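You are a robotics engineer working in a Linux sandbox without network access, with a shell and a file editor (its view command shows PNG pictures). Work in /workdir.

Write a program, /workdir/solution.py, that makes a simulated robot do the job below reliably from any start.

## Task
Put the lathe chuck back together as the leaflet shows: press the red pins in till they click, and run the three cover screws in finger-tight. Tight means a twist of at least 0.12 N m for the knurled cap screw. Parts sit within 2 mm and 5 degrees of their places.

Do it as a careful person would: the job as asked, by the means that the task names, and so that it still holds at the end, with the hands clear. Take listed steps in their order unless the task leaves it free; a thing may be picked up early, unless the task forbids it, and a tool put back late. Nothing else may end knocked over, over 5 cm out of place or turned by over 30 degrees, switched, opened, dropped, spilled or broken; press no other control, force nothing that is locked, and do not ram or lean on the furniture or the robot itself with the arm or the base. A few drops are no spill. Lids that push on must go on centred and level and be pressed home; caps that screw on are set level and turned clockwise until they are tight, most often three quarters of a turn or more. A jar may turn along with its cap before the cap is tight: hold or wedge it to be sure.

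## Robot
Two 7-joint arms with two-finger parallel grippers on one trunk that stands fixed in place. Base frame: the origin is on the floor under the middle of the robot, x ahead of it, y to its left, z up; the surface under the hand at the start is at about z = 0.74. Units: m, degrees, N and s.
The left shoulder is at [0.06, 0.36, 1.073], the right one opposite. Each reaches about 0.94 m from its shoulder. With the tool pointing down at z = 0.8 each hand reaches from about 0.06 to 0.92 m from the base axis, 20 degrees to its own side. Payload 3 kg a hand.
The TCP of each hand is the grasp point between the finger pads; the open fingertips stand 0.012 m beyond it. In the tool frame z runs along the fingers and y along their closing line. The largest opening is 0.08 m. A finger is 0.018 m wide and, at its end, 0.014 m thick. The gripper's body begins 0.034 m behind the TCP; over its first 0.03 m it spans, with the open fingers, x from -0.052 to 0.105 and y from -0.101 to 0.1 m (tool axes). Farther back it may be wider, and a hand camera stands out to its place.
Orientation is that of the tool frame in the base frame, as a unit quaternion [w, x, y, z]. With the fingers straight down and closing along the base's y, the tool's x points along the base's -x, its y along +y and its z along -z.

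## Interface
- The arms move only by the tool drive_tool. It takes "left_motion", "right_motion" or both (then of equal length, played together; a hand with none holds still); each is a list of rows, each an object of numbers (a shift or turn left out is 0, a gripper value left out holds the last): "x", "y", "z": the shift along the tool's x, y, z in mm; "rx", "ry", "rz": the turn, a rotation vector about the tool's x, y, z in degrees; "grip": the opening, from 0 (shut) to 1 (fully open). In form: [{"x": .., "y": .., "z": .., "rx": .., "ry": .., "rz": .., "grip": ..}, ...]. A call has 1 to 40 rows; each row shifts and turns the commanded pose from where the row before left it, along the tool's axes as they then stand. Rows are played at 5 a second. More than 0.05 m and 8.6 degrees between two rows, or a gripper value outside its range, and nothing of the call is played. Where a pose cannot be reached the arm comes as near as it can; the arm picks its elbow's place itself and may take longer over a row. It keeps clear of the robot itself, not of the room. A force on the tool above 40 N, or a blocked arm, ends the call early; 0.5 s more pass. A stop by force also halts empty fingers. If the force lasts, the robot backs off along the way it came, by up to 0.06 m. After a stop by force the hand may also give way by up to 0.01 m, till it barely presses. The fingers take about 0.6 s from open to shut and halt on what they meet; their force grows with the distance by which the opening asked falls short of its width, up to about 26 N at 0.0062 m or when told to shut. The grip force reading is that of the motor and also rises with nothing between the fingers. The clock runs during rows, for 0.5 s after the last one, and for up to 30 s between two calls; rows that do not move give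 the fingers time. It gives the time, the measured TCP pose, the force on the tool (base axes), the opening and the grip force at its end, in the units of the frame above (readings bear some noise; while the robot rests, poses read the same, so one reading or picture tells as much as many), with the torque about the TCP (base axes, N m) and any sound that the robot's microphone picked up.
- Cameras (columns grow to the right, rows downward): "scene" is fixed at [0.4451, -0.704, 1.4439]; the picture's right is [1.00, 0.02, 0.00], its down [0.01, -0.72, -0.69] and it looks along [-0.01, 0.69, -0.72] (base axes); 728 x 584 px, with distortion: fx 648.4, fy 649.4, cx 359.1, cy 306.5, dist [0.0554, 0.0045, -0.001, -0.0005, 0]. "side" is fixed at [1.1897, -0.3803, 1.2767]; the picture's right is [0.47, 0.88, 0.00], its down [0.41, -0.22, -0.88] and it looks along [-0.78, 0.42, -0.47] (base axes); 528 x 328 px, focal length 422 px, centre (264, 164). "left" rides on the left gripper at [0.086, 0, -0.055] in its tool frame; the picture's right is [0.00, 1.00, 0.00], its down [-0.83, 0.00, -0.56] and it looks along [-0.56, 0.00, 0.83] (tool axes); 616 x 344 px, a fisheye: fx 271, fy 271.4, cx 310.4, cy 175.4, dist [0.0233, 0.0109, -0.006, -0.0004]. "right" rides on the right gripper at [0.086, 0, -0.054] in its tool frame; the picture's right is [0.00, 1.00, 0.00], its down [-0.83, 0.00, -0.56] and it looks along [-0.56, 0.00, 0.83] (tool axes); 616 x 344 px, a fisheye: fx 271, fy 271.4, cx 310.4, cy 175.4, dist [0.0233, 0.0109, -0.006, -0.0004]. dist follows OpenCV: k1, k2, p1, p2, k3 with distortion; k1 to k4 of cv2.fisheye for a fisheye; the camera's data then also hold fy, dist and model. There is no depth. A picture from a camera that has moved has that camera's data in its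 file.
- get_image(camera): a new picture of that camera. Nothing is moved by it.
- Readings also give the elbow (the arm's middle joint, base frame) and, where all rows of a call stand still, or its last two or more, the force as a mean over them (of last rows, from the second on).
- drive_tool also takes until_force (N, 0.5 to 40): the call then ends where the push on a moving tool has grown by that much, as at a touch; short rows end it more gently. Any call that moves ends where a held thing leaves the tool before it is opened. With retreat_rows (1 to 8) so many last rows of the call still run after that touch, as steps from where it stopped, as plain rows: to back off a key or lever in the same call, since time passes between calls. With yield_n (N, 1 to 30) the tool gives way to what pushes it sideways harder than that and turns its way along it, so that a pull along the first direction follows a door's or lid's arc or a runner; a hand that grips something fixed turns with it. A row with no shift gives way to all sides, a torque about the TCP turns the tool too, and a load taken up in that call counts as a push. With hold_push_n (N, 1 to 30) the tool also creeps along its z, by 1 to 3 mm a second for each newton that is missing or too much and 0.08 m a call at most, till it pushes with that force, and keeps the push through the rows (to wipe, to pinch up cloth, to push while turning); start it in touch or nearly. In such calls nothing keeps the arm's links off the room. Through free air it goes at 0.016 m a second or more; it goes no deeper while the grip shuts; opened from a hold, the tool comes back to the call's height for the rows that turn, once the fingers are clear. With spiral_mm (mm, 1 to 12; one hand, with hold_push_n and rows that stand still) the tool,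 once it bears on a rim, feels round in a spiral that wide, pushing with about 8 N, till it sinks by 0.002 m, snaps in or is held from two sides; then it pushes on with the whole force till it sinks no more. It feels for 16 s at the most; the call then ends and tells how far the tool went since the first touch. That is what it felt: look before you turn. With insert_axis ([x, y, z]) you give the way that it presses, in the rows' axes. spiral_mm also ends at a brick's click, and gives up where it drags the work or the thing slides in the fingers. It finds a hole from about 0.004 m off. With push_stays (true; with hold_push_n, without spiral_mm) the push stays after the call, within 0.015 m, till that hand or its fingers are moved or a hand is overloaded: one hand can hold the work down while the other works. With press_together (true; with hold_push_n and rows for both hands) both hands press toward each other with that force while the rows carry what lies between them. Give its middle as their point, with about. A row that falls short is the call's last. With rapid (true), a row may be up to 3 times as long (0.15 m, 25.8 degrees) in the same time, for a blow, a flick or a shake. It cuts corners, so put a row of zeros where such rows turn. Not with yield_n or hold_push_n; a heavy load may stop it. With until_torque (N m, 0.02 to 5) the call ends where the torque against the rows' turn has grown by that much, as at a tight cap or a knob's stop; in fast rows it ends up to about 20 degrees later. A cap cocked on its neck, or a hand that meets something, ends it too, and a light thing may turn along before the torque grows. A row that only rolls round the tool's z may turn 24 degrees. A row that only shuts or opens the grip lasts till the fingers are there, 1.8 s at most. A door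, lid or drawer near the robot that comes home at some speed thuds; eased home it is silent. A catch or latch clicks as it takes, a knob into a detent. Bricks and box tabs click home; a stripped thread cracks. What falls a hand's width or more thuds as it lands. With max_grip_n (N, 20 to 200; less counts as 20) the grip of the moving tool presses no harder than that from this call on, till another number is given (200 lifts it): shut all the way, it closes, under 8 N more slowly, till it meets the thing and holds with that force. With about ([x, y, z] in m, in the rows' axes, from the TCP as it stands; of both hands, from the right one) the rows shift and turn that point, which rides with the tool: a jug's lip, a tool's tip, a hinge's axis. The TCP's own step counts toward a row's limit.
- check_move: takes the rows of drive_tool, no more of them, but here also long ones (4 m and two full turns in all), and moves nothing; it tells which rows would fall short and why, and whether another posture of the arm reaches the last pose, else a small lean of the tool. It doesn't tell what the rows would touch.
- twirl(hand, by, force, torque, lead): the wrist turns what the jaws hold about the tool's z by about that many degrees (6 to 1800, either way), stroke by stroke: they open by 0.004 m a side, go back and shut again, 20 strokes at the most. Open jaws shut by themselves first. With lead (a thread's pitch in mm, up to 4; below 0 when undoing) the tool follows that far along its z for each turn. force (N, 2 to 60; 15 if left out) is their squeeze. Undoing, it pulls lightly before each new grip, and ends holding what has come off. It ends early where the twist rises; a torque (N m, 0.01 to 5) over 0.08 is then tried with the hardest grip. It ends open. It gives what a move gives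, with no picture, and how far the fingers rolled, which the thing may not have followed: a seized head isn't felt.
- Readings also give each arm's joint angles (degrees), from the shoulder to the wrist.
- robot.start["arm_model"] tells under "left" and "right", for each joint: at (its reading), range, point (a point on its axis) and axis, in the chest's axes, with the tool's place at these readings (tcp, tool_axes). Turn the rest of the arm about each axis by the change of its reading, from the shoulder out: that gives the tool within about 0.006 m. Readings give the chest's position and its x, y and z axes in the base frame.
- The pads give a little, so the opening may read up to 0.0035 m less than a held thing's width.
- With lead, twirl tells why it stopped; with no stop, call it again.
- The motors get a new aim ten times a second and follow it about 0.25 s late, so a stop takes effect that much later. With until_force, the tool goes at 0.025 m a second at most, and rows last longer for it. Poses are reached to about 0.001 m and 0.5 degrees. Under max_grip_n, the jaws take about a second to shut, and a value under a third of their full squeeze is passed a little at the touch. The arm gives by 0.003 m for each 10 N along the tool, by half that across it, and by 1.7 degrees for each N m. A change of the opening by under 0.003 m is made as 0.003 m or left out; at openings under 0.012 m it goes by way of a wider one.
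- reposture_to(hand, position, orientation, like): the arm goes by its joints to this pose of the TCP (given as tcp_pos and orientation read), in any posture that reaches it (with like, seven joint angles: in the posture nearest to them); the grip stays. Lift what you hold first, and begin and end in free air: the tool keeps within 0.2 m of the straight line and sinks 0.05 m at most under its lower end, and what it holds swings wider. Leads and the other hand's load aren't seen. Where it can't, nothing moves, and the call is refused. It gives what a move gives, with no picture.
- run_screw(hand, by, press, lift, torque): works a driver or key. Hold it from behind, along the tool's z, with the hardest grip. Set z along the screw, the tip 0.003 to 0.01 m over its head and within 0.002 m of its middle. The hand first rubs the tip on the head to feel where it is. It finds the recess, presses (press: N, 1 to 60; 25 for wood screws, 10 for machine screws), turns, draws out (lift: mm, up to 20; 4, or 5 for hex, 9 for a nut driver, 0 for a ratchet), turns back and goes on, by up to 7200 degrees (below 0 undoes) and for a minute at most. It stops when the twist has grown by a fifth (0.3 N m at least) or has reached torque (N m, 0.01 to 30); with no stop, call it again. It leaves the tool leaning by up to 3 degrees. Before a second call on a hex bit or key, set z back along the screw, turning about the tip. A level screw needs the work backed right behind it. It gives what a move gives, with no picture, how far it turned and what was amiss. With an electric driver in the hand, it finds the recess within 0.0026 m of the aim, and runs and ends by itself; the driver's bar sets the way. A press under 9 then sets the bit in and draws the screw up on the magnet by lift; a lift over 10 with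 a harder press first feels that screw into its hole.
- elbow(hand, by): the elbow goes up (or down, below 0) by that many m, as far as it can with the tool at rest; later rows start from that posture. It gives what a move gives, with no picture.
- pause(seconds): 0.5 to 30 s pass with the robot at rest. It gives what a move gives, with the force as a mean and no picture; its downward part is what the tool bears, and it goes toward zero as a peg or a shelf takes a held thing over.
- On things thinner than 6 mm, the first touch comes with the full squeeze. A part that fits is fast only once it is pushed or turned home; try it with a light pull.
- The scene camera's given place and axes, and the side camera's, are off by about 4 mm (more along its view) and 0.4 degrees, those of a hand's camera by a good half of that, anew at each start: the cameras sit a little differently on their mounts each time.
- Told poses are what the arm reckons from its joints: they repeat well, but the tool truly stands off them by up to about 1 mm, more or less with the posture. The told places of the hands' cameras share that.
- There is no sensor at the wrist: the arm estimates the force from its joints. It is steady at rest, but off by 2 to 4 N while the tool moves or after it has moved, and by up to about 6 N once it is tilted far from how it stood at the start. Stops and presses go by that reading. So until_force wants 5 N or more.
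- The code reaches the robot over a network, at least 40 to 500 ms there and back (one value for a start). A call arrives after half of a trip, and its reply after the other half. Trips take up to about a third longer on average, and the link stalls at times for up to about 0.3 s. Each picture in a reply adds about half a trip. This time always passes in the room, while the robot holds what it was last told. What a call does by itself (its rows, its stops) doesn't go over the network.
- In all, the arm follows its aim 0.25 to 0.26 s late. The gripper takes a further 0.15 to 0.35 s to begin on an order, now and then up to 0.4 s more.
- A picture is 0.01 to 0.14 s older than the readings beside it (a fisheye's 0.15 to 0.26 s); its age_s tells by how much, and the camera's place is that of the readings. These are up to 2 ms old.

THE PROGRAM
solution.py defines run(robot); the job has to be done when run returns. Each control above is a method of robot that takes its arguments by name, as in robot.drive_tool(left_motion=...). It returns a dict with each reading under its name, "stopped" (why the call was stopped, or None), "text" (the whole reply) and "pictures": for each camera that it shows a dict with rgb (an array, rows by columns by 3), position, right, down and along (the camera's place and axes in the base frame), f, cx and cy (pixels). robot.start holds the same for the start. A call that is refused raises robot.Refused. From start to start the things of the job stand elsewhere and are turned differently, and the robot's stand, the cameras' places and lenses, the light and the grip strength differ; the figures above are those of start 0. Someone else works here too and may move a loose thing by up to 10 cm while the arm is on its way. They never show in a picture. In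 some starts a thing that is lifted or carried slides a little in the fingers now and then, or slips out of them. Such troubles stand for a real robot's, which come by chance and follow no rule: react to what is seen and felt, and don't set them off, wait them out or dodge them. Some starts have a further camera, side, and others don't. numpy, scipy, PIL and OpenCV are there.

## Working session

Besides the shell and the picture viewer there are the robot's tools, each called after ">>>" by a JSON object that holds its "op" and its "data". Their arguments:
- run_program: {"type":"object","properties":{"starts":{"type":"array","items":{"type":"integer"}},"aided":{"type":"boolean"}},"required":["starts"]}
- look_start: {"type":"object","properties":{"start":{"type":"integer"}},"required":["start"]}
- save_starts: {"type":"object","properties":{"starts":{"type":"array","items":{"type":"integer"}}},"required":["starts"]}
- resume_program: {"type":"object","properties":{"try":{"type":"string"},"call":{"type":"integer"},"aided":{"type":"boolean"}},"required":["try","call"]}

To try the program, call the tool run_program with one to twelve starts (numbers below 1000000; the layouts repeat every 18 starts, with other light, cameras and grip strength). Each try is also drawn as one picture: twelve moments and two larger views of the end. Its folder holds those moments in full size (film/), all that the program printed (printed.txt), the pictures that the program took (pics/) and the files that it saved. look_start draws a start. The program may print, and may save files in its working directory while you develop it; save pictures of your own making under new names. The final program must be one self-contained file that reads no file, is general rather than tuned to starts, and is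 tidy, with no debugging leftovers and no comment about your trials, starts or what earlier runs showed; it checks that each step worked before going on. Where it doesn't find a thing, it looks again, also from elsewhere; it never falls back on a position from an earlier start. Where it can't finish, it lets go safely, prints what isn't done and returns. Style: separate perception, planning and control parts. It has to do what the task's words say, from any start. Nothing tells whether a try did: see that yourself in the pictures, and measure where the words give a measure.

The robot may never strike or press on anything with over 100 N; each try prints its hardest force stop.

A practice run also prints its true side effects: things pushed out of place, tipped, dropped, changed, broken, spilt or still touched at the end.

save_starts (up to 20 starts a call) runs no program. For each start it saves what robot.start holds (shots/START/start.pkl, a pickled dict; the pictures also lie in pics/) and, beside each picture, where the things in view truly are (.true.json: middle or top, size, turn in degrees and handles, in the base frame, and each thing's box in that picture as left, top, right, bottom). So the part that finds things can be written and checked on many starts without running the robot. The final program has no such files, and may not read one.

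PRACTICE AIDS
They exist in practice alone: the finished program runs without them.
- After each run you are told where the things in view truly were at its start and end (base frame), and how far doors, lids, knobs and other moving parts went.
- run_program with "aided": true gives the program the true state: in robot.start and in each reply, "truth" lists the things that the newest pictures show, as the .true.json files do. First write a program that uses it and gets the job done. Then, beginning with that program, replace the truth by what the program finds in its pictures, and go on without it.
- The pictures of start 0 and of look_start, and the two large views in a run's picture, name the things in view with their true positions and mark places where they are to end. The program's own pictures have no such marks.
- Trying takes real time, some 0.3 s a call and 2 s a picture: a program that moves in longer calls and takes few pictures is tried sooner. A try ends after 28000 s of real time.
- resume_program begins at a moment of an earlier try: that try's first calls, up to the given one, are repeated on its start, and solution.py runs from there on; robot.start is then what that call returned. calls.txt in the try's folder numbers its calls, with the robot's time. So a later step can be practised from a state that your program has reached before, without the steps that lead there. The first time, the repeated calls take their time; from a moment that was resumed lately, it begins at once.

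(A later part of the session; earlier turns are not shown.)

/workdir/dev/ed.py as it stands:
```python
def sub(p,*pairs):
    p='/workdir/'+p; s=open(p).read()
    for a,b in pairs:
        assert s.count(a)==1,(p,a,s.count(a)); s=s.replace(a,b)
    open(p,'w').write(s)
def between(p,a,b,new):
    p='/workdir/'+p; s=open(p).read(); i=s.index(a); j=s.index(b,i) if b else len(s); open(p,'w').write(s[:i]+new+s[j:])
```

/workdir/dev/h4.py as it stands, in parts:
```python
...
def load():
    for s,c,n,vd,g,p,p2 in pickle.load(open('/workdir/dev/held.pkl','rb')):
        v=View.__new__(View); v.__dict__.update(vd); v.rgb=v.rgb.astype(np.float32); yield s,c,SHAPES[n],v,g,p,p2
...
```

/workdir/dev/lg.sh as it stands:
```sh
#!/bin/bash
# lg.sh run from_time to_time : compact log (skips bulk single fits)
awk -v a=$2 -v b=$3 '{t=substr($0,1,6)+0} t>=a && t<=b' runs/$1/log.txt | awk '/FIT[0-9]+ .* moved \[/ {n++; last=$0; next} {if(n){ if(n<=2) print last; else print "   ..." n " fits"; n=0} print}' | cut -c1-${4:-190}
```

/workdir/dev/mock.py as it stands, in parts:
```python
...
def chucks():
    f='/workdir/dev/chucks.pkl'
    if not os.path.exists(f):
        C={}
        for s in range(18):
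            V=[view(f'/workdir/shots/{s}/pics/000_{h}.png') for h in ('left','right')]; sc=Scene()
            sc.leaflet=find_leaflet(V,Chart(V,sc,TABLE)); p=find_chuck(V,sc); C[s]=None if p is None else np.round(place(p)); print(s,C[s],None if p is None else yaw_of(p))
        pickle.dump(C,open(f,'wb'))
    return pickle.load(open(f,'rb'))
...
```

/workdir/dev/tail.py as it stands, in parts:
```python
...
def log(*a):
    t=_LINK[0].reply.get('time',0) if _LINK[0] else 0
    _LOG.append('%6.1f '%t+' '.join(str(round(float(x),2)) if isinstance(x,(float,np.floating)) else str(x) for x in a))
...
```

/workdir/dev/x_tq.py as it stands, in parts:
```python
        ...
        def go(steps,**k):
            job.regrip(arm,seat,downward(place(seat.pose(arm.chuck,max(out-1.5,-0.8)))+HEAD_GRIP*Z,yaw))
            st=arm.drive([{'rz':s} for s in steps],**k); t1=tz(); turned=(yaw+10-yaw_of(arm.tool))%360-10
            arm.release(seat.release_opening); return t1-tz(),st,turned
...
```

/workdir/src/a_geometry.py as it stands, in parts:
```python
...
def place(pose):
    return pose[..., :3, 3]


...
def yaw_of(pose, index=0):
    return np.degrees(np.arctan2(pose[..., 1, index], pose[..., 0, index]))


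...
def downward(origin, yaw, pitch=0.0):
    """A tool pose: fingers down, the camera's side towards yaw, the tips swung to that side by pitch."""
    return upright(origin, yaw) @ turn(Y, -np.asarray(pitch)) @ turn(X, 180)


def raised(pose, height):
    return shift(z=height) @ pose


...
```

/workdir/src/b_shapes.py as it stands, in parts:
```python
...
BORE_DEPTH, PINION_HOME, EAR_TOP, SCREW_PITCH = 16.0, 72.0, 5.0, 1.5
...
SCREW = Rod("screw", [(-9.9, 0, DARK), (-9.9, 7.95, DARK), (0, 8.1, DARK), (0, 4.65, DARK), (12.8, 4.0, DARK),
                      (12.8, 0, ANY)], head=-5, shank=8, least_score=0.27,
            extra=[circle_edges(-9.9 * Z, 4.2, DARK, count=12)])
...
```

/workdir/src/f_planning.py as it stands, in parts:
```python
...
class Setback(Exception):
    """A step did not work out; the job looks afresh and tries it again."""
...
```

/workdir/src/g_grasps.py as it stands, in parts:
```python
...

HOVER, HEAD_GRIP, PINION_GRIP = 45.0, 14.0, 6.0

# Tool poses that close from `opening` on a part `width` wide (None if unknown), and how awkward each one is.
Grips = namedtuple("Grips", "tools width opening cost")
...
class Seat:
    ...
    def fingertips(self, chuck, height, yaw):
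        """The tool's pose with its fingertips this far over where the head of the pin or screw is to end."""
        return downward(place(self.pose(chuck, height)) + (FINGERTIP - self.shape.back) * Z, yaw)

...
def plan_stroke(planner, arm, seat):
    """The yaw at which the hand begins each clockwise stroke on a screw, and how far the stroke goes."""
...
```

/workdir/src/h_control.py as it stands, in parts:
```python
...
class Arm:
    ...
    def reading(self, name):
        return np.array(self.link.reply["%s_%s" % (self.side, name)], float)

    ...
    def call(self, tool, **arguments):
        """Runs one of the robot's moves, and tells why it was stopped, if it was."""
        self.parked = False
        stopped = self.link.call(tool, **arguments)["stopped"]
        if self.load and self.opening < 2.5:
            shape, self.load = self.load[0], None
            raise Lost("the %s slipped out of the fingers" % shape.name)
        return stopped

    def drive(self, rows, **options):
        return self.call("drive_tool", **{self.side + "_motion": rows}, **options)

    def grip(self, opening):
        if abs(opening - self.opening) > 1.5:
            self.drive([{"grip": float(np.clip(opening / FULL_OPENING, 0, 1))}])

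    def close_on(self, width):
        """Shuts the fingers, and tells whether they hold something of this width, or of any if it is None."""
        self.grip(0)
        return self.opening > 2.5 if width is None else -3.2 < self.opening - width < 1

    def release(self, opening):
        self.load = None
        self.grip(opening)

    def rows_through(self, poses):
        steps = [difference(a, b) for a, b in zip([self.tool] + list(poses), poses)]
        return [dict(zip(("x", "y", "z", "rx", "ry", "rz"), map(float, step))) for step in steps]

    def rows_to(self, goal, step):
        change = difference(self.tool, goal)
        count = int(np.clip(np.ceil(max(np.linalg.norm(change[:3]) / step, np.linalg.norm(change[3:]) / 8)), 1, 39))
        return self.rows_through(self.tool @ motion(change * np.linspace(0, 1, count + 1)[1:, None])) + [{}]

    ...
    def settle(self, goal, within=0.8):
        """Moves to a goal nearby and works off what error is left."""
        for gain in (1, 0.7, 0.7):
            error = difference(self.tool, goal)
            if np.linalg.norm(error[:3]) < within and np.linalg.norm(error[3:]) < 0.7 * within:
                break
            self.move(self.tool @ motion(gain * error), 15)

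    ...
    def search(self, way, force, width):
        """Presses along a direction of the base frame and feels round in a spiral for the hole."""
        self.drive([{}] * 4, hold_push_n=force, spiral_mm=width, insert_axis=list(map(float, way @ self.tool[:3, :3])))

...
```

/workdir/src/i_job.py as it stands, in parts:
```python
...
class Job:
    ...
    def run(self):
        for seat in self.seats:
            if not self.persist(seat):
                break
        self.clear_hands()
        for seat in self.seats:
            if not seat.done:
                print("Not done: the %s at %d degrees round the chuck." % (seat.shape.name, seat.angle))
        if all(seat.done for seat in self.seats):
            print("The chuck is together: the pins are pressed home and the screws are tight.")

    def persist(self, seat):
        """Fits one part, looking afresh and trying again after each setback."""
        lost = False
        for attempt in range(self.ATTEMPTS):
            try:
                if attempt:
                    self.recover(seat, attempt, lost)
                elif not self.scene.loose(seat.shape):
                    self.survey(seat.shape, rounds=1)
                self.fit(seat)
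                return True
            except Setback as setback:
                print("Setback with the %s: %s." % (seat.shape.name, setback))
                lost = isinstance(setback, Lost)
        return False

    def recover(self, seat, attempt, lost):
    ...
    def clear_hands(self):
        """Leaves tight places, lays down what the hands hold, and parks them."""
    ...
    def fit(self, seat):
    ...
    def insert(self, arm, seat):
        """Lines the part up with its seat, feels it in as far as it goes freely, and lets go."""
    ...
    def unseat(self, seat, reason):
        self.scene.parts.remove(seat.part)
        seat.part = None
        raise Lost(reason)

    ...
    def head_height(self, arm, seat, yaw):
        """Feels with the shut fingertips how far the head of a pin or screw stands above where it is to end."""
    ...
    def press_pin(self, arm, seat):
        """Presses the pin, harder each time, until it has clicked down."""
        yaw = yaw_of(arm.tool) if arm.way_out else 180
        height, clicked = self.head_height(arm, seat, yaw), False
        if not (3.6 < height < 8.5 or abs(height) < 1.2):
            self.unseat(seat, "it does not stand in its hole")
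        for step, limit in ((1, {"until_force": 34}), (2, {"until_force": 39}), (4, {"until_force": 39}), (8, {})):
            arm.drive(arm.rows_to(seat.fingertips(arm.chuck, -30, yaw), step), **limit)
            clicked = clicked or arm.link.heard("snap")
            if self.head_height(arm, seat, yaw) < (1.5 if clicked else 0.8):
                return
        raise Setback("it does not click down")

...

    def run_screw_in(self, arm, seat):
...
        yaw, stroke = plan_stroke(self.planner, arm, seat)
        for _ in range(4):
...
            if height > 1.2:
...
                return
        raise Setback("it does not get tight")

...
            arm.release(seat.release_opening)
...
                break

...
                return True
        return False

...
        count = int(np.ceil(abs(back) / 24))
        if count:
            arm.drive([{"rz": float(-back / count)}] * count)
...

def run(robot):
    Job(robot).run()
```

```bash
cd /workdir && cat > dev/u1.py <<'E'
import sys; sys.path.insert(0,'/workdir/dev')
from ed import *
J='/workdir/src/i_job.py'
s=open(J).read()
a=s.index('    def run_screw_in(self'); b=s.index('def run(robot):')
s=s[:a]+'''    def run_screw_in(self, arm, seat):
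        """Turns the screw in until its head is felt to be down, and then until it is measured to be tight."""
        yaw, stroke = plan_stroke(self.planner, arm, seat)
        for _ in range(4):
            height = self.head_height(arm, seat, yaw_of(arm.tool) if arm.way_out else yaw)
            if height > 1.2:
                self.run_down(arm, seat, yaw, stroke, height)
            elif self.tighten(arm, seat, yaw, height):
                return
        raise Setback("it does not get tight")

    def run_down(self, arm, seat, yaw, stroke, height):
        """Turns the screw by a little more than its head has left to go."""
        for _ in range(2 + int(2000 / stroke)):
            self.regrip(arm, seat, yaw, max(height - 1.5, -0.3))
            arm.drive([{"rz": 24, "z": 24 * SCREW_PITCH / 360}] * (stroke // 24), until_torque=0.5)
            height -= ((yaw + 10 - yaw_of(arm.tool)) % 360 - 10) * SCREW_PITCH / 360
            arm.release(seat.release_opening)
            if height < -0.5:
                break

    def tighten(self, arm, seat, yaw, height):
        """Twists till the pads slip, easing to a halt; tells whether the screw has twice borne the twist asked for."""
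        twists = [0.0]
        while len(twists) < 12:
            self.regrip(arm, seat, yaw, height - 0.9)
            arm.drive([{"rz": step} for step in [12] * 4 + [3] * 2 + [0.5] * 8])
            twists.append(arm.release(seat.release_opening))
            log("NOTE twist", twists[-1])
            if sorted(twists)[-2] >= TIGHT:
                return True
        return False

    def regrip(self, arm, seat, yaw, height):
        """Swings the open fingers back to this yaw, and shuts them on a screw head that stands at this height."""
        pose = downward(place(seat.pose(arm.chuck, height)) + HEAD_GRIP * Z, yaw)
        arm.grip(seat.release_opening)
        back = (yaw - yaw_of(arm.tool) + 30) % 360 - 30
        count = int(np.ceil(abs(back) / 24))
        if count:
            arm.drive([{"rz": float(-back / count)}] * count)
        arm.way_out = [raised(pose, 35)]
        arm.settle(pose, 0.9)
        if not arm.close_on(SCREW.width):
            self.unseat(seat, "it is not in its hole")


'''+s[b:]
open(J,'w').write(s)
sub(J,('for step, limit in ((1, {"until_force": 34}), (2, {"until_force": 39}), (4, {"until_force": 39}), (8, {})):\n            arm.drive(arm.rows_to(seat.fingertips(arm.chuck, -30, yaw), step), **limit)',
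       'for step, force in ((1, 34), (2, 39), (3, 39), (4, 39)):\n            arm.drive(arm.rows_to(seat.fingertips(arm.chuck, -30, yaw), step), until_force=force)'),
      ('''        for seat in self.seats:
            if not self.persist(seat):
                break
''','''        for seat in self.seats:
            earlier = self.seats[:self.seats.index(seat)]
            if all(other.done or other.shape is seat.shape for other in earlier):
                self.persist(seat)
'''),
      ('''                self.fit(seat)
                return True
''','''                return self.fit(seat)
'''),
      ('''                lost = isinstance(setback, Lost)
        return False
''','''                lost = isinstance(setback, Lost)
        self.clear_hands()
'''))
sub('/workdir/src/h_control.py',
 ('if self.load and self.opening < 2.5:','if self.load and (self.opening < 2.5 or "left the tool" in (stopped or "")):'),
 ('''    def release(self, opening):
        self.load = None
        self.grip(opening)
''','''    def release(self, opening):
        """Lets go; tells what twist about the vertical went off the hand. The torque reading drifts while the arm
        moves, but not while only the fingers do."""
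        self.load, before = None, self.reading("ft_torque")
        self.grip(opening)
        return (before - self.reading("ft_torque"))[2]
'''))
sub('/workdir/src/g_grasps.py',('HOVER, HEAD_GRIP, PINION_GRIP = 45.0, 14.0, 6.0\n','HOVER, HEAD_GRIP, PINION_GRIP = 45.0, 14.0, 6.0\nTIGHT = 0.125  # N m\n'))
E
python dev/u1.py && grep -n "class Lost" -A3 src/a_geometry.py src/*.py | head; grep -n SETBACK runs/022_start1812/log.txt runs/022_start1805/log.txt runs/022_start1800/log.txt runs/022_start1811/log.txt | cut -c1-170 | awk -F'SETBACK' '{k=$2; if(k!=p) print; p=k}' | head -50
```

```text
runs/022_start1812/log.txt:131: 181.1 SETBACK the pinion slipped out of the fingers
runs/022_start1812/log.txt:196: 270.4 SETBACK the robot refused a move: it found no way there; nothing moved
runs/022_start1812/log.txt:219: 292.0 SETBACK the robot refuses every way for the right hand
runs/022_start1812/log.txt:239: 325.0 SETBACK the robot refused a move: it found no way there; nothing moved
runs/022_start1812/log.txt:262: 341.1 SETBACK the robot refuses every way for the right hand
runs/022_start1812/log.txt:282: 380.7 SETBACK the pinion slipped out of the fingers
runs/022_start1812/log.txt:367: 529.4 SETBACK it is not where it was seen
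runs/022_start1812/log.txt:415: 621.7 SETBACK the robot refused a move: it found no way there; nothing moved
runs/022_start1812/log.txt:587: 745.6 SETBACK it stuck 2.0 mm short of its place
runs/022_start1812/log.txt:712: 871.3 SETBACK the red pin slipped out of the fingers
runs/022_start1812/log.txt:901:1106.5 SETBACK the robot refused a move: it found no way there; nothing moved
runs/022_start1805/log.txt:607: 621.4 SETBACK a move of the left hand was stopped: stopped in row 5 (left hand): the held thing left the tool; the commanded pose is now t
runs/022_start1805/log.txt:609: 623.0 SETBACK the cover slipped out of the fingers
runs/022_start1805/log.txt:868: 910.7 SETBACK the screw slipped out of the fingers
runs/022_start1805/log.txt:890: 955.3 SETBACK the fingers met something on the way down
runs/022_start1800/log.txt:64: 129.8 SETBACK the hand cannot reach its place
runs/022_start1800/log.txt:457: 609.9 SETBACK it is not where it was seen
runs/022_start1811/log.txt:434: 482.9 SETBACK the fingers met something on the way down
runs/022_start1811/log.txt:593: 677.2 SETBACK it has been movedTraceback (most recent call last):
  File "/workdir/dev/u1.py", line 55, in <module>
    sub(J,('for step, limit in ((1, {"until_force": 34}), (2, {"until_force": 39}), (4, {"until_force": 39}), (8, {})):\n            arm.drive(arm.rows_to(seat.fingertips(arm.chuck, -30, yaw), step), **limit)',
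    ~~~^^^^^^^^^^^^^^^^^^^^^^^^^^^^^^^^^^^^^^^^^^^^^^^^^^^^^^^^^^^^^^^^^^^^^^^^^^^^^^^^^^^^^^^^^^^^^^^^^^^^^^^^^^^^^^^^^^^^^^^^^^^^^^^^^^^^^^^^^^^^^^^^^^^^^^^^^^^^^^^^^^^^^^^^^^^^^^^^^^^^^^^^^^^^^^^^^^^^^^^^^^^
           'for step, force in ((1, 34), (2, 39), (3, 39), (4, 39)):\n            arm.drive(arm.rows_to(seat.fingertips(arm.chuck, -30, yaw), step), until_force=force)'),
           ^^^^^^^^^^^^^^^^^^^^^^^^^^^^^^^^^^^^^^^^^^^^^^^^^^^^^^^^^^^^^^^^^^^^^^^^^^^^^^^^^^^^^^^^^^^^^^^^^^^^^^^^^^^^^^^^^^^^^^^^^^^^^^^^^^^^^^^^^^^^^^^^^^^^^^^^^^^^^^^
    ...<15 lines>...
            self.clear_hands()
            ^^^^^^^^^^^^^^^^^^
    '''))
    ^^^^^
  File "/workdir/dev/ed.py", line 2, in sub
    p='/workdir/'+p; s=open(p).read()
                       ~~~~^^^
FileNotFoundError: [Errno 2] No such file or directory: '/workdir//workdir/src/i_job.py'
```

```bash
cd /workdir && cat src/f_planning.py
```

```text
# ======================================================================================================
# Planning: where the hands can be, and how they get there
# ======================================================================================================

class Setback(Exception):
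    """A step did not work out; the job looks afresh and tries it again."""


class Lost(Setback):
    """A part has left the fingers, or is not where it was put."""


class NoWay(Setback):
    """A move was not begun, for want of a route or because the robot refused it."""


class Kinematics:
    """An arm's joints, from the model that the robot gives at the start."""
    EASY_POSTURE = np.array([15.0, 15, 10, 130, 0, 45, 0])
    STIFFNESS = np.array([0.3, 0.06, 0.3, 0.06, 0.15, 0.06, 0])
    MARGINS = np.array([(10, -10), (8, -8), (10, -10), (24, -7), (10, -10), (8, -8), (14, -14)])

    def __init__(self, start, side):
        model = start["arm_model"][side]
        chest = frame(np.transpose(start["chest axes"]), 1000 * np.array(start["chest position"]))
        self.inward = -1 if side == "left" else 1
        self.rest, self.limits = np.array(model["at"]), np.array(model["range"], float)
        self.pivots = apply(chest, 1000 * np.array(model["point"]))
        self.axes = unit(np.array(model["axis"]) @ chest[:3, :3].T)
        self.tool = chest @ frame(np.transpose(model["tool_axes"]), 1000 * np.array(model["tcp"]))

    def forward(self, joints):
        """The tool poses, and the joints' pivots and axes, for a stack of postures."""
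        carried, pivots, axes = frame() * np.ones((len(joints), 1, 1)), [], []
        for pivot, axis, angle in zip(self.pivots, self.axes, (joints - self.rest).T):
            pivots.append(apply(carried, pivot))
            axes.append(carried[:, :3, :3] @ axis)
            carried = carried @ frame(origin=pivot) @ turn(axis, angle) @ frame(origin=-pivot)
        return carried @ self.tool, np.stack(pivots, 1), np.stack(axes, 1)

    def solve(self, goals):
        """An easy posture for each goal, and whether it gets there well within the joints' ranges."""
        joints = np.tile(self.EASY_POSTURE, (len(goals), 1))
        (low, high), middle = (self.limits + self.MARGINS).T, self.limits[6].mean()
        joints[:, 6] = self.twist_to(goals, joints)
        for step in range(40):
            tools, pivots, axes = self.forward(joints)
            twist = Rotation.from_matrix(goals[:, :3, :3] @ np.swapaxes(tools[:, :3, :3], 1, 2)).as_rotvec()
            error = np.hstack([place(goals) - place(tools), 300 * twist])
            jacobian = np.radians(np.dstack([np.cross(axes, place(tools)[:, None] - pivots), 300 * axes]))
            ease = (self.EASY_POSTURE - joints) * self.STIFFNESS * (step < 28)
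            change = self.joint_step(jacobian, error, ease)
            free = ~(((joints <= low) & (change < 0)) | ((joints >= high) & (change > 0))) | (np.arange(7) == 6)
            change = self.joint_step(jacobian * free[..., None], error, ease * free)
            joints += change * np.minimum(1, 20 / (np.abs(change).max(1, keepdims=True) + 1e-9))
            joints[:, :6] = np.clip(joints[:, :6], low[:6], high[:6])
            joints[:, 6] = middle + wrap(joints[:, 6] - middle)
        return joints, (np.linalg.norm(error, axis=1) < 1.5) & (joints[:, 6] > low[6]) & (joints[:, 6] < high[6])

    @staticmethod
    def joint_step(jacobian, error, ease):
        """The change of the joints nearest to `ease` that takes the tool's error away."""
        gain = jacobian @ np.linalg.inv(np.swapaxes(jacobian, 1, 2) @ jacobian + 0.03 * np.eye(6))
        return ease + (gain @ (error - (ease[:, None] @ jacobian)[:, 0])[..., None])[..., 0]

    def twist_to(self, goals, joints):
        tools, _, axes = self.forward(joints)
        step = inverse(tools) @ goals
        roll = np.degrees(np.arctan2(step[:, 1, 0] - step[:, 0, 1], step[:, 0, 0] + step[:, 1, 1]))
        return joints[:, 6] + roll * np.sign((axes[:, 6] * axis_of(tools)).sum(1))

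    def strain(self, joints):
        return np.abs((joints - self.EASY_POSTURE) * self.STIFFNESS).sum(-1) / 10

    def cramp(self, joints):
        """How near the wrist is to the end of its roll, and the elbow to being folded up."""
        roll_left = np.abs(joints[..., 6, None] - self.limits[6]).min(-1)
        return 0.8 * ramp(roll_left, 40, 14) + 2.5 * ramp(joints[..., 3], 150, 168)

    def link_balls(self, joints):
        """The centres of balls of LINK_RADIUS that hold the forearm, which bulges to one side of the wrist."""
        _, pivots, axes = self.forward(joints)
        line = pivots[:, 4:5] + np.linspace(0, 1, 6)[:, None] * (pivots[:, 3:4] - pivots[:, 4:5])
        return np.hstack([line, line[:, :3] + self.inward * vector(62, 58, 40)[:, None] * axes[:, 5:6]])


LINK_RADIUS, WRIST_RADIUS, BASE_RADIUS, GREATEST_STRAIN = 68.0, 47.0, 125.0, 3.0
# The gripper's body, the camera on its strut, and what stands out from the wrist, in the tool's frame.
HAND_BOXES = [((-21, -102, -55), (21, 102, -35)), ((-27, -102, -126), (27, 102, -55)),
              ((-52, -19, -78), (-27, 19, -44)), ((72, -13, -84), (108, 13, -49)), ((27, -6, -98), (72, 6, -69)),
              ((-33, -40, -110), (33, 40, -78)), ((-33, 30, -157), (33, 94, -112))]


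def box_points(low, high, spacing):
    counts = 1 + np.ceil(np.subtract(high, low) / spacing).astype(int)
    points = vector(*combinations(*map(np.linspace, low, high, counts)))
    return points[box_distance(points, low, high) > -0.1]


def hand_balls(opening, load=None):
    """Points on the hand, and on the part (shape, pose in the hand) it carries, with the room each is to keep."""
    fingers = np.vstack([box_points(low, high, 6 if high[2] > 0 else 11) for low, high in finger_boxes(opening)])
    angle, back = combinations(np.arange(0, 360, 30), np.linspace(-110, -260, 5))
    rest = [box_points(low, high, 19 if high[2] > -50 else 36) for low, high in HAND_BOXES]
    points = np.vstack([fingers] + rest + [WRIST_RADIUS * heading(angle) + vector(z=back)])
    room = np.interp(points[:, 2], (-200, -35, -34, PAD_BACK - 1, PAD_BACK), (8, 3, 2, 2, 0.8))
    if load:
        carried = apply(load[1], load[0].skin[::2])
        points, room = np.vstack([points, carried]), np.r_[room, np.zeros(len(carried))]
    return points, room


class Planner:
    def __init__(self, scene, shoulders):
        self.scene, self.shoulders = scene, shoulders

    def room(self, tools, opening, ignore=(), load=None):
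        """For each tool pose, the room to spare towards the things on the table, and towards the table."""
        points, keep = hand_balls(opening, load)
        placed = apply(tools, points)
        clearance = np.min([self.scene.clearance(placed, ignore)]
                           + [level_distance(placed, shoulder) - BASE_RADIUS for shoulder in self.shoulders], 0)
        return (clearance - keep).min(-1), (placed[..., 2] - TABLE - keep).min(-1)

    def link_room(self, arm, joints):
        centres = arm.kinematics.link_balls(joints)
        return np.minimum(self.scene.clearance(centres), centres[..., 2] - TABLE).min(-1) - LINK_RADIUS

    def costs(self, arm, tools, opening, ignore=(), load=None, wish=8.0):
        """What each tool pose costs in tightness and strain (infinite where it cannot be taken), and its posture."""
        cost, joints = np.full(len(tools), np.inf), np.zeros((len(tools), 7))
        room, above = np.hstack([np.zeros((2, 0))] + [self.room(tools[i:i + 200], opening, ignore, load)
                                                      for i in range(0, len(tools), 200)])
        free = (room > 0) & (above > -0.1) & (place(tools)[:, 1] * arm.sign > -270)
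        if free.any():
            joints[free], reached = arm.kinematics.solve(tools[free])
            strain = arm.kinematics.strain(joints[free])
            cost[free] = np.where(reached & (strain < GREATEST_STRAIN) & (self.link_room(arm, joints[free]) > 0),
                                  strain + arm.kinematics.cramp(joints[free]) + 4 * ramp(room[free], wish, 0) ** 2, np.inf)
        return cost, joints

    def lifts(self, arm, pose):
        """The pose and those straight above it that the arm can take, as (pose, posture)."""
        poses = raised(pose, np.array([0, 25, 50, 80, 130, 200, 280]))
        poses = poses[poses[:, 2, 3] <= max(pose[2, 3], 1100)]
        joints, reached = arm.kinematics.solve(poses)
        clear = self.room(poses, arm.opening, load=arm.load)[0] > 0
        reached &= clear & (arm.kinematics.strain(joints) < GREATEST_STRAIN)
        count = 1 + int(np.cumprod(reached[1:]).sum())
        return list(zip(poses[:count], joints[:count]))

    def route(self, arm, goal, refused):
        """Stops (pose, posture) that lead to the goal: straight up and down at the ends, by the joints between.
        A stop without a posture is reached in a straight line. No leg is like one of those refused."""
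        def usable(leg):
            return all(np.abs(leg - other).max() > 7 for other in refused) and self.leg_room(arm, *leg) > margin

        rises, falls = [(arm.tool, arm.joints)] + self.lifts(arm, arm.tool)[1:], self.lifts(arm, goal)
        ends = sorted(product(rises, falls), key=lambda pair: sum(pose[2, 3] for pose, _ in pair))
        turning = downward(vector(*combinations([430], (150 * arm.sign, 330 * arm.sign), (950, 1070))), 180)
        detours = [[]] + [[stop] for stop in zip(turning, arm.kinematics.solve(turning)[0])]
        for margin, between in product((15, 6), detours):
            for rise, fall in ends:
                stops = [rise] + between + [fall]
                if all(usable(np.array([a[1], b[1]])) for a, b in zip(stops, stops[1:])):
                    return [(rise[0], None)] + stops[1:] + [(goal, None)]
        raise NoWay("there is no clear way for the %s hand" % arm.side)

    def leg_room(self, arm, start, end):
        joints = start + np.linspace(0, 1, 6 + int(np.abs(end - start).max() / 7))[:, None] * (end - start)
        tools = arm.kinematics.forward(joints)[0]
        room, above = self.room(tools, arm.opening, load=arm.load)
        other, hand = arm.other, apply(tools, hand_balls(arm.opening)[0][::2])
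        to_hand = cKDTree(apply(other.tool, hand_balls(other.opening)[0])).query(hand)[0].min()
        to_links = cKDTree(other.kinematics.link_balls(other.joints[None])[0]).query(hand)[0].min() - LINK_RADIUS
        return min(room.min(), above.min() - 15, self.link_room(arm, joints).min(), to_hand - 10, to_links)

    def viewpoints(self, arm, target, earlier, distances, ignore):
        """The best tool poses from which the camera has a clear, close view of the target, unlike the earlier views."""
        yaw, pitch, distance = combinations(np.arange(0, 360, 30), (-22, 0, 18, 34), distances)
        tools = downward(np.zeros(3), yaw, pitch)
        cameras = tools @ arm.mount
        eyes = target - distance[:, None] * axis_of(cameras)
        tools = frame(origin=eyes - place(cameras)) @ tools
        cost, joints = self.costs(arm, raised(tools, -18), FULL_OPENING, wish=15)
        cost += 6 * ramp(self.scene.sight(eyes, target, ignore), 6, 0)
        cost += distance / 40 + np.abs(pitch) / 25 + np.abs(joints - arm.joints).max(1) / 120
        for view in earlier:
            cost += 6 * ramp(angle_between(eyes - target, place(view.pose) - target), 45, 15)
        return [tools[i] for i in np.argsort(cost)[:9:3] if np.isfinite(cost[i])]
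```

```bash
cd /workdir && python - <<'E'
s=open('dev/u1.py').read()
i=s.index("sub(J,")
head="import sys; sys.path.insert(0,'/workdir/dev')\nfrom ed import *\nJ='src/i_job.py'\n"
exec(head+s[i:].replace("'/workdir/src/","'src/"))
E
grep -n "def tighten\|TIGHT" src/*.py; dev/lg.sh 022_start1812 165 400 170 | grep -v "FIT" | awk '/REFUSED/{r++; next} /refused a move/{next} {if(r){print "   (" r " refusals)"; r=0} print}' | head -90
```

```text
src/g_grasps.py:6:TIGHT = 0.125  # N m
src/i_job.py:395:    def tighten(self, arm, seat, yaw, height):
src/i_job.py:403:            if sorted(twists)[-2] >= TIGHT:
 169.2  #95 r g [ 595.3 -193.   819.7] F [-0.4  0.5  0.2] w 29.7 j7 -157  
 174.3  #96 r J [ 586.2 -193.3  815. ] F [-1.2  1.5 -0.5] w 29.7 [ 13  26   5 126  -5  28  20]  
 176.7  #98 r m9 [ 586.2 -193.4  779.5] F [-0.9  0.5  1.5] w 29.7 j7 19 _force=10 
 178.5  #99 r m6 [ 585.8 -193.6  769.3] F [0.8 0.8 0.5] w 29.7 j7 20 _force=8 
 179.7  #100 r g [ 585.9 -193.5  769.3] F [0.6 1.3 0.8] w 16.8 j7 20  
 181.1  #101 r m5 [ 585.9 -193.1  812.9] F [ 0.7 -0.1  0.5] w 0.0 j7 19  stopped in row 4 (right hand): the held thing left the tool; the commanded pose is now the measur
 181.1 SETBACK the pinion slipped out of the fingers
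 183.7  #102 r J [ 399.9 -470.  1050.2] F [-0.8  0.8  0.8] w 0.0 [ -7 -33 -10 154  -6  60 -12]  
 184.6  #103 l g [ 399.9  469.9 1049.9] F [ 1.1  0.1 -1. ] w 79.8 j7 -12  
 187.1  #104 l J [ 482.   200.4 1063. ] F [ 0.2  0.9 -0.3] w 79.8 [  8  -5  10 123   7  81  16]  
 190.5  #106 l J [ 721.8  329.2 1063.9] F [0.1 1.3 0.7] w 79.8 [  0  38   3  62  -1 100   3]  
 194.1  #108 l J [ 399.7  469.9 1050.3] F [ 1.2 -0.1  0.4] w 79.8 [ -7 -34 -10 154  -6  60 -13]  
 195.6  #109 r g [ 400.2 -469.9 1050.1] F [1.  0.1 1.8] w 80.1 j7 -12  
 197.4  #110 r J [ 483.3 -199.2 1063.1] F [ 1.2 -0.6 -0.8] w 80.1 [  8  -4  10 122   7  81  16]  
 200.0  #112 r J [ 722.6 -330.1 1062.3] F [0.9 1.4 0.1] w 80.1 [  0  38   3  62   0 100   3]  
 208.4  #114 r J [ 608.1 -250.7  819. ] F [-1.6  1.3  1.8] w 80.1 [  9  26   2 125  -2  29 -47]  
 211.6  #116 r J [ 597.3 -254.1  819.4] F [-1.  -0.2  0.4] w 80.1 [   7   25    4  128   -4   28 -136]  
 217.0  #118 r g [ 597.3 -254.   819.3] F [-0.9 -0.2  0.4] w 29.7 j7 -136  
 221.4  #119 r J [ 587.4 -257.8  814.6] F [-1.3  0.4  0.4] w 29.7 [  9  24   2 130  -2  26  11]  
 223.8  #121 r m9 [ 587.5 -258.   779.5] F [-0.5 -0.5 -0.3] w 29.7 j7 10 _force=10 
 225.6  #122 r m6 [ 587.3 -257.9  769.3] F [0.5 1.  0.8] w 29.7 j7 11 _force=8 
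 226.8  #123 r g [ 587.2 -257.9  769.2] F [0.3 0.7 0.6] w 16.8 j7 11  
 228.3  #124 r m5 [ 587.3 -258.   814.6] F [-1.1  0.9  0.5] w 16.8 j7 10  
 230.8  #125 r J [560.   -5.3 852.9] F [-0.6 -1.5 -0.8] w 16.8 [ 22  29  13 113 -10  38 -18]  
 232.9  #126 r m4 [559.3  -4.5 802.5] F [ 0.5  0.  -0.4] w 16.8 j7 -15  
   ...16 fits
 234.1  #128 r m2 [561.9  -0.9 802. ] F [-0.9 -0.5 -1.9] w 16.8 j7 -16  
 235.1  #129 r m2 [562.8   1.1 802.8] F [-0.1 -0.8  0.1] w 16.8 j7 -16  
 238.7  #130 r m15 [579.8  30.5 802.5] F [-1.7 -0.4 -0.4] w 16.8 j7 -14 _force=8 
 240.2  #131 r g [579.9  30.4 802.6] F [-0.5 -0.8 -0.2] w 24.9 j7 -14  
 241.3  #132 r m3 [570.1  13.3 799.8] F [-0.5 -0.4  0.3] w 24.9 j7 -16  
 242.5  #133 r g [570.2  13.3 799.8] F [-0.6 -0.4  0.3] w 0.0 j7 -16  
 245.6  #134 r m13 [580.4  29.3 799.3] F [ -6.1 -10.7   3.4] w 0.0 j7 -15 _force=14 
 245.6 NOTE pinion -0.11
 246.8  #135 r m3 [571.4  17.2 800.1] F [0.1 1.4 0.7] w 0.0 j7 -15  
 247.9  #136 r m3 [569.9  12.5 824.9] F [0.9 0.4 0.2] w 0.0 j7 -16  
 249.3  #137 r g [570.   12.6 825. ] F [0.9 0.3 0.2] w 79.8 j7 -16  
 251.5  #138 r J [ 611.  -187.4  818.9] F [-1.6  0.5 -0.3] w 79.8 [ 12  28   5 121  -5  31 -10]  
 255.4  #140 r J [ 599.4 -185.4  819.1] F [-0.8  0.8  2. ] w 79.8 [ 12  27   6 123  -5  30 -98]  
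 261.0  #142 r g [ 599.3 -185.4  819. ] F [-0.8  0.8  1.9] w 30.3 j7 -98  
 263.3  #143 r J [ 581.9 -193.7  815.1] F [-0.9  0.6  0.4] w 30.3 [  10   25    7  127   -6   28 -160]  
 265.8  #145 r m9 [ 582.4 -193.5  779.7] F [-1.8  0.7  0.2] w 30.3 j7 -158 _force=10 
 267.7  #146 r m7 [ 581.2 -193.5  769.3] F [1.2 0.6 0.1] w 30.3 j7 -158 _force=8 
 268.9  #147 r g [ 581.3 -193.6  769.2] F [ 0.5  0.6 -0.5] w 16.8 j7 -158  
 270.4  #148 r m5 [ 582.7 -193.9  814.7] F [ 0.8  0.  -0.4] w 16.8 j7 -159  
   (1 refusals)
 275.4  #150 r m5 [ 581.9 -193.6  894.7] F [-0.6  0.2  0.3] w 16.8 j7 -161  
   (1 refusals)
 278.3  #152 r m5 [ 581.7 -194.5  974.2] F [-0.5 -1.1 -0.3] w 16.8 j7 -162  
   (1 refusals)
 280.8  #154 r m5 [ 581.9 -194.5 1054.6] F [-1.8  0.2 -2. ] w 16.8 j7 -164  
   (1 refusals)
 286.6  #156 r J [ 430.1 -149.9  949.9] F [ 0.5 -0.6 -1.3] w 16.8 [ 16 -10  14 150   4  40  27]  
   (1 refusals)
 288.6  #158 r m4 [ 429.9 -150.1 1000.3] F [-1.5  0.3 -1. ] w 16.8 j7 25  
   (1 refusals)
 290.4  #160 r m3 [ 430.1 -149.8 1050.5] F [-0.2 -0.6 -0.6] w 16.8 j7 25  
   (1 refusals)
 292.0  #162 r J [ 429.6 -329.5  949.6] F [ 2.3  2.1 -1.2] w 16.8 [  6 -19  -1 160   0  40   5]  
   (1 refusals)
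 292.0 SETBACK the robot refuses every way for the right hand
 294.7  #164 r J [ 520.2 -256.3  802. ] F [-1.7 -0.5 -0.2] w 16.8 [ 10  19   3 142   0  20  43]  
 298.8  #165 r m17 [ 519.6 -258.8  757.4] F [-0.8  0.8  1.1] w 16.8 j7 42 _force=6 STOP17
 299.7  #166 r m2 [ 520.3 -258.   757.1] F [-0.8 -1.2  3.6] w 16.8 j7 42 _force=6 
 300.9  #167 r g [ 519.8 -257.2  756.3] F [-0.7  1.   1.6] w 26.7 j7 42  
 302.5  #168 r m5 [ 520.  -258.1  802.4] F [ 0.1  1.7 -1.8] w 26.7 j7 42  
 304.8  #169 r J [ 400.2 -470.5 1050.4] F [-0.8 -1.7 -0.5] w 26.7 [ -7 -33 -10 154  -6  59 -12]  
 306.2  #170 r g [ 400.  -470.2 1050.5] F [-1.3 -0.5  0.8] w 79.5 j7 -12  
 308.6  #171 r J [ 508.6 -241.3  809.8] F [-0.5  0.1  1.3] w 79.5 [ 10  17   4 144  -4  19 -42]  
 311.8  #173 r J [ 512.5 -253.4  809.3] F [ 1.1 -0.4  1. ] w 79.5 [ 10  17   3 144  -2  19  45]  
 317.1  #175 r g [ 512.5 -253.4  809.2] F [ 1.2 -0.6  0.8] w 29.7 j7 45  
 318.0  #176 r J [ 518.4 -258.6  803.6] F [-1.8  0.4  1.2] w 29.7 [ 10  18   3 143  -2  19  44]  
 320.5  #178 r m9 [ 517.8 -259.9  767. ] F [0.8 0.2 1.6] w 29.7 j7 44 _force=10 
 322.3  #179 r m6 [ 518.5 -259.2  757.5] F [-0.3  0.6  1.4] w 29.7 j7 44 _force=8 
 323.5  #180 r g [ 518.6 -259.1  757.6] F [-0.2  0.6  1.5] w 16.8 j7 44  
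 325.0  #181 r m5 [ 518.6 -259.2  802.5] F [ 1.1 -1.  -1.4] w 16.8 j7 42  
   (1 refusals)
 328.6  #183 r m3 [ 518.2 -258.7  851.9] F [0.5 0.7 0.4] w 16.8 j7 42  
   (1 refusals)
 330.8  #185 r m3 [ 518.1 -259.1  902.6] F [-1.4  0.7  0.3] w 16.8 j7 41  
   (1 refusals)
 332.9  #187 r m3 [ 518.2 -259.   953.1] F [ 0.  -0.3 -1.7] w 16.8 j7 41  
   (1 refusals)
 335.1  #189 r m4 [ 518.3 -259.  1003. ] F [-0.5  1.2 -1.2] w 16.8 j7 40  
   (1 refusals)
 337.3  #191 r m4 [ 518.  -258.8 1052.7] F [-1.8  0.6 -2.2] w 16.8 j7 40  
   (1 refusals)
 338.9  #193 r J [ 430.2 -149.9  950. ] F [-0.5 -2.3  1. ] w 16.8 [ 19 -10  11 150   3  40  28]  
   (1 refusals)
 341.1  #195 r m4 [ 429.9 -150.  1000.1] F [-0.5  2.3 -0.8] w 16.8 j7 26  
```

```bash
cd /workdir && grep -h "REFUSED" runs/022_start1812/log.txt | cut -c1-330 | awk 'NR==1||NR==2||NR==5||NR==8||NR==9||NR==17||NR==18'; dev/lg.sh 022_start1812 345 440 150 | grep -v FIT | grep " J \|SETB" | tail -12; for d in runs/02[12]_*; do echo -n "$(basename $d):$(grep -c REFUSED $d/log.txt) "; done
```

```text
 270.4 #149 REFUSED reposture_to {'hand': 'right', 'position': [0.7413573240458873, 0.09892214557040706, 0.8026314432334699], 'orientation': [-0.0022974139687392944, 0.0031839513934860822, 0.9982449878086443, 0.05908915854452146], 'like': [30.54080839726023, 79.34311815202977, 7.138489633464257, 30.0, -1.2289281676826507, 66.919
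 275.4 #151 REFUSED reposture_to {'hand': 'right', 'position': [0.7413573240458873, 0.09892214557040706, 0.8026314432334699], 'orientation': [-0.0022974139687392944, 0.0031839513934860822, 0.9982449878086443, 0.05908915854452146], 'like': [30.54080839726023, 79.34311815202977, 7.138489633464257, 30.0, -1.2289281676826507, 66.919
 286.6 #157 REFUSED reposture_to {'hand': 'right', 'position': [0.7413573240458873, 0.09892214557040706, 0.8026314432334699], 'orientation': [-0.0022974139687392944, 0.0031839513934860822, 0.9982449878086443, 0.05908915854452146], 'like': [30.54080839726023, 79.34311815202977, 7.138489633464257, 30.0, -1.2289281676826507, 66.919
 292.0 #163 REFUSED reposture_to {'hand': 'right', 'position': [0.7413573240458873, 0.09892214557040706, 0.8026314432334699], 'orientation': [-0.0022974139687392944, 0.0031839513934860822, 0.9982449878086443, 0.05908915854452146], 'like': [30.54080839726023, 79.34311815202977, 7.138489633464257, 30.0, -1.2289281676826507, 66.919
 325.0 #182 REFUSED reposture_to {'hand': 'right', 'position': [0.7406710065063284, 0.09899975707172103, 0.8027380557999244], 'orientation': [0.0005808531218406341, -0.002321116071986088, 0.9982477785768856, 0.05912400186171775], 'like': [30.472572426657848, 79.3742987918238, 7.567564787737678, 30.0, -1.8528206996812648, 66.7705
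 621.7 #330 REFUSED reposture_to {'hand': 'left', 'position': [0.515, 0.23, 0.85], 'orientation': [0.21949819938655474, 0.7567978077333786, 0.5299155298754943, -0.3134759159373914], 'like': [0.00951125046517393, 19.48275373341574, 3.291584362590739, 131.42319338558687, 51.3709174152544, 58.06211377403241, -146.32519136288445]} t
1106.5 #599 REFUSED reposture_to {'hand': 'right', 'position': [0.515, -0.03, 0.89], 'orientation': [-0.2705980500730984, 0.6532814824381884, -0.6532814824381882, -0.27059805007309856], 'like': [13.726250569016257, 17.05584978796141, 16.962941652311834, 130.68448800783483, 78.16021701695583, 34.16953943742634, -129.1975738847071
 385.1  #215 r J [ 399.8 -469.9 1050. ] F [ 0.9 -0.7  0.4] w 0.0 [ -7 -33 -10 154  -7  60 -13]  
 387.6  #216 l J [ 481.7  200.5 1063.5] F [ 1.7  0.8 -1.7] w 79.8 [  8  -5  10 123   7  81  15]  
 391.1  #218 l J [ 721.9  329.2 1063.5] F [ 0.5  0.9 -1.1] w 79.8 [  0  38   3  62   0 100   3]  
 394.8  #220 l J [ 399.8  470.  1049.9] F [ 1.  -0.7 -0.5] w 79.8 [ -8 -33 -10 154  -6  60 -13]  
 398.9  #222 r J [ 482.1 -201.1 1063.1] F [ 2.1 -0.3 -1.5] w 79.8 [  8  -4   9 123   7  81  16]  
 402.3  #224 r J [ 723.1 -329.6 1063.2] F [ 0.8 -0.4 -0.8] w 79.8 [  1  38   3  62   0 100   3]  
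 410.0  #226 r J [ 646.9  -28.6 1053.3] F [ 1.3  0.3 -0.4] w 79.8 [ 21  52  10  40   6 115  30]  
 413.5  #228 r J [ 480.6 -400.4 1055.5] F [2.1 0.5 0. ] w 79.8 [ -2  -3  -3 122  -2  89  -4]  
 415.3  #230 r J [ 400.1 -469.8 1050.3] F [ 0.2  1.  -1.5] w 79.8 [ -8 -34 -10 154  -6  59 -13]  
 419.4  #231 l J [ 646.7   29.3 1054.3] F [ 1.3  1.1 -0.4] w 79.8 [ 20  52  12  41   5 114  31]  
 422.7  #233 l J [ 479.7  399.5 1055.2] F [ 2.7  0.7 -1. ] w 79.8 [ -1  -3  -3 122  -2  89  -4]  
 435.8  #235 l J [695.4 165.9 807.5] F [1.4 0.4 0.3] w 79.8 [ 11  41   7 100  -7  40 -99]  
021_start10:3 021_start12:1 021_start13:0 021_start14:6 021_start15:1 021_start16:3 021_start17:7 021_start2:13 021_start3:0 021_start5:0 021_start6:10 021_start8:0 022_start1800:0 022_start1801:8 022_start1803:0 022_start1805:0 022_start1806:6 022_start1807:0 022_start1809:3 022_start1811:0 022_start1812:20 022_start1815:0 022_start1816:5 022_start1817:1 
```

```bash
cd /workdir && cat > dev/s2.py <<'E'
import re,glob,numpy as np,ast
acc=[];ref=[]
for f in sorted(glob.glob('runs/02[012]_*/log.txt')):
    L=open(f).read().split('\n')
    for i,l in enumerate(L):
        m=re.search(r' (\w) J \[(.*?)\] F.* w \S+ \[(.*?)\]',l)
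        if m: acc.append((f.split('/')[1],m[1],[float(x) for x in m[2].split()],[int(x) for x in m[3].split()]))
        if 'REFUSED reposture' in l:
            d=ast.literal_eval(l[l.index('{'):l.index('}')+1]); ref.append((f.split('/')[1],l[:12],d['hand'][0],np.round(1000*np.array(d['position'])).astype(int),np.round(d['like']).astype(int)))
acc.sort(key=lambda a:a[3][3])
for a in acc[:4]+[a for a in acc if a[2][2]<1000][:10]: print(a)
seen=set()
for r in ref:
    k=(r[0],tuple(r[3]//5))
    if k not in seen: seen.add(k); print(*r, sum(1 for q in ref if (q[0],tuple(q[3]//5))==k))
E
python dev/s2.py; python - <<'E'
import pickle
s=pickle.load(open('/workdir/shots/18/start.pkl','rb')); print(s['arm_model']['right']['range'])
E
```

```text
('021_start12', 'r', [739.8, 99.2, 853.0], [30, 76, 10, 28, -3, 72, 33])
('022_start1812', 'r', [742.3, 92.6, 852.0], [29, 76, 10, 28, -3, 72, 28])
('020_start2', 'l', [649.1, 27.7, 1050.7], [20, 55, 12, 36, 5, 116, 31])
('020_start8', 'l', [646.3, 29.2, 1061.1], [20, 54, 12, 36, 5, 117, 31])
('021_start12', 'r', [739.8, 99.2, 853.0], [30, 76, 10, 28, -3, 72, 33])
('022_start1812', 'r', [742.3, 92.6, 852.0], [29, 76, 10, 28, -3, 72, 28])
('022_start1812', 'r', [829.3, -138.2, 806.9], [13, 74, 8, 38, -8, 68, -42])
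('021_start10', 'r', [819.0, -291.8, 804.6], [-4, 72, 10, 41, 10, 78, -123])
('021_start6', 'l', [744.7, 16.0, 801.2], [22, 71, 7, 43, 1, 75, 42])
('021_start12', 'r', [822.1, -137.6, 807.7], [12, 70, 8, 46, -9, 65, -71])
('021_start6', 'r', [879.7, -323.4, 825.7], [-1, 69, 5, 46, 4, 57, -52])
('020_start6', 'r', [740.7, 50.0, 852.9], [28, 65, 7, 47, -7, 68, 33])
('021_start12', 'r', [826.4, -145.1, 878.7], [14, 63, 3, 48, -3, 69, 26])
('021_start6', 'r', [740.4, 51.2, 854.6], [28, 65, 6, 48, -6, 67, 32])
020_start11  396.1 #206  r [ 515 -110  890] [  10   12   11  136   75   41 -134] 1
020_start11  396.1 #207  r [ 515 -110  940] [  11    5    9  138   70   44 -126] 1
020_start11  396.1 #208  r [ 515 -110 1020] [  13   -4    6  137   62   50 -115] 1
020_start11  396.1 #209  r [ 515 -110 1090] [  14  -10    4  134   56   55 -106] 1
020_start17  582.2 #283  r [ 425 -230  850] [   3    9    2  148   56   55 -152] 1
020_start17  582.2 #284  r [ 425 -230  900] [   4    1    0  149   52   59 -146] 1
020_start17  582.2 #285  r [ 425 -230  980] [   6  -11   -3  148   46   67 -136] 1
020_start17  582.2 #286  r [ 425 -230 1050] [   6  -18   -5  145   42   75 -128] 1
020_start6  546.5 #226  r [ 560 -110  890] [   7   18   11  129   70   42 -130] 4
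020_start6  744.8 #311  r [470  10 850] [  18   22   21  131   91   28 -138] 2
020_start6  744.8 #312  r [470  10 900] [  19   14   20  134   85   30 -129] 2
020_start9  341.8 #180  l [425 230 850] [   3    9    2  148   56   55 -152] 2
020_start9  341.8 #181  l [425 230 900] [   4    1    0  149   52   59 -146] 1
021_start10 1235.0 #594  r [ 560 -150  890] [   5   16    9  131   68   45 -132] 3
021_start12 1775.5 #670  r [515 -30 890] [  14   17   17  131   78   34 -129] 1
021_start14  612.3 #300  r [515  10 890] [  15   20   20  127   78   31 -126] 4
021_start14  612.3 #301  r [515  10 940] [  16   13   18  128   73   34 -119] 2
021_start15  374.2 #165  r [ 470 -190  850] [   4   15    5  139   57   54 -147] 1
021_start16  679.9 #270  r [ 425 -230  850] [   3    9    2  148   56   55 -152] 2
021_start16  679.9 #271  r [ 425 -230  900] [   4    1    0  149   52   59 -146] 1
021_start17  324.8 #161  r [ 362 -260  808] [-55   9  61 167 -43  12 -71] 7
021_start2  366.2 #180  r [ 560 -110  890] [   7   18   11  129   70   42 -130] 6
021_start2  683.1 #342  r [ 515 -110  890] [  10   12   11  137   75   41 -134] 1
021_start2 1068.6 #534  l [425 230 850] [   3    9    2  148   56   55 -152] 3
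021_start2 1068.6 #535  l [425 230 900] [   4    1    0  149   52   59 -146] 3
021_start6  787.3 #342  r [470  10 850] [  18   22   21  131   91   28 -138] 2
021_start6  787.3 #343  r [470  10 900] [  19   14   20  134   85   30 -129] 1
021_start6  889.9 #393  r [515 -70 890] [  12   14   14  134   77   38 -132] 4
021_start6  889.9 #394  r [515 -70 940] [  13    8   12  135   72   41 -124] 3
022_start1801  437.8 #235  r [425  10 850] [  21   18   20  137   99   28 -143] 2
022_start1801  437.8 #236  r [425  10 900] [  22    9   20  140   92   29 -133] 1
022_start1801  747.2 #403  r [600 153 878] [  33   49   15   75  -13   58 -166] 3
022_start1801  751.5 #408  r [600 153 983] [  33   42   16   71  -11   68 -167] 1
022_start1801  751.5 #409  r [ 600  153 1053] [  33   40   16   64  -11   77 -168] 1
022_start1806  548.3 #283  r [ 560 -110  890] [   7   18   11  129   70   42 -130] 3
022_start1806 1120.3 #577  r [470  10 850] [  18   22   21  131   90   28 -138] 2
022_start1806 1120.3 #578  r [470  10 900] [  19   14   20  134   85   30 -129] 1
022_start1809  362.7 #190  l [425 230 850] [   3    9    2  148   56   55 -152] 2
022_start1809  362.7 #191  l [425 230 900] [   4    1    0  149   52   59 -146] 1
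022_start1812  270.4 #149  r [741  99 803] [31 79  7 30 -1 67 32] 16
022_start1812  621.7 #330  l [515 230 850] [   0   19    3  131   51   58 -146] 1
022_start1812 1106.5 #599  r [515 -30 890] [  14   17   17  131   78   34 -129] 1
022_start1812 1106.5 #600  r [515 -30 940] [  15   10   15  132   73   37 -122] 1
022_start1812 1277.3 #689  r [560 -70 890] [   9   20   14  126   71   39 -128] 1
022_start1816  531.5 #257  l [515 110 890] [  10   12   11  136   75   41 -134] 3
022_start1816  531.5 #258  l [515 110 940] [  11    5    9  138   70   44 -126] 2
022_start1817  512.9 #251  l [560 150 890] [   5   16    9  130   68   45 -132] 1
[[-164.0, 164.0], [-99.0, 99.0], [-164.0, 164.0], [6.0, 174.0], [-164.0, 164.0], [-33.0, 179.0], [-209.0, 119.0]]
```

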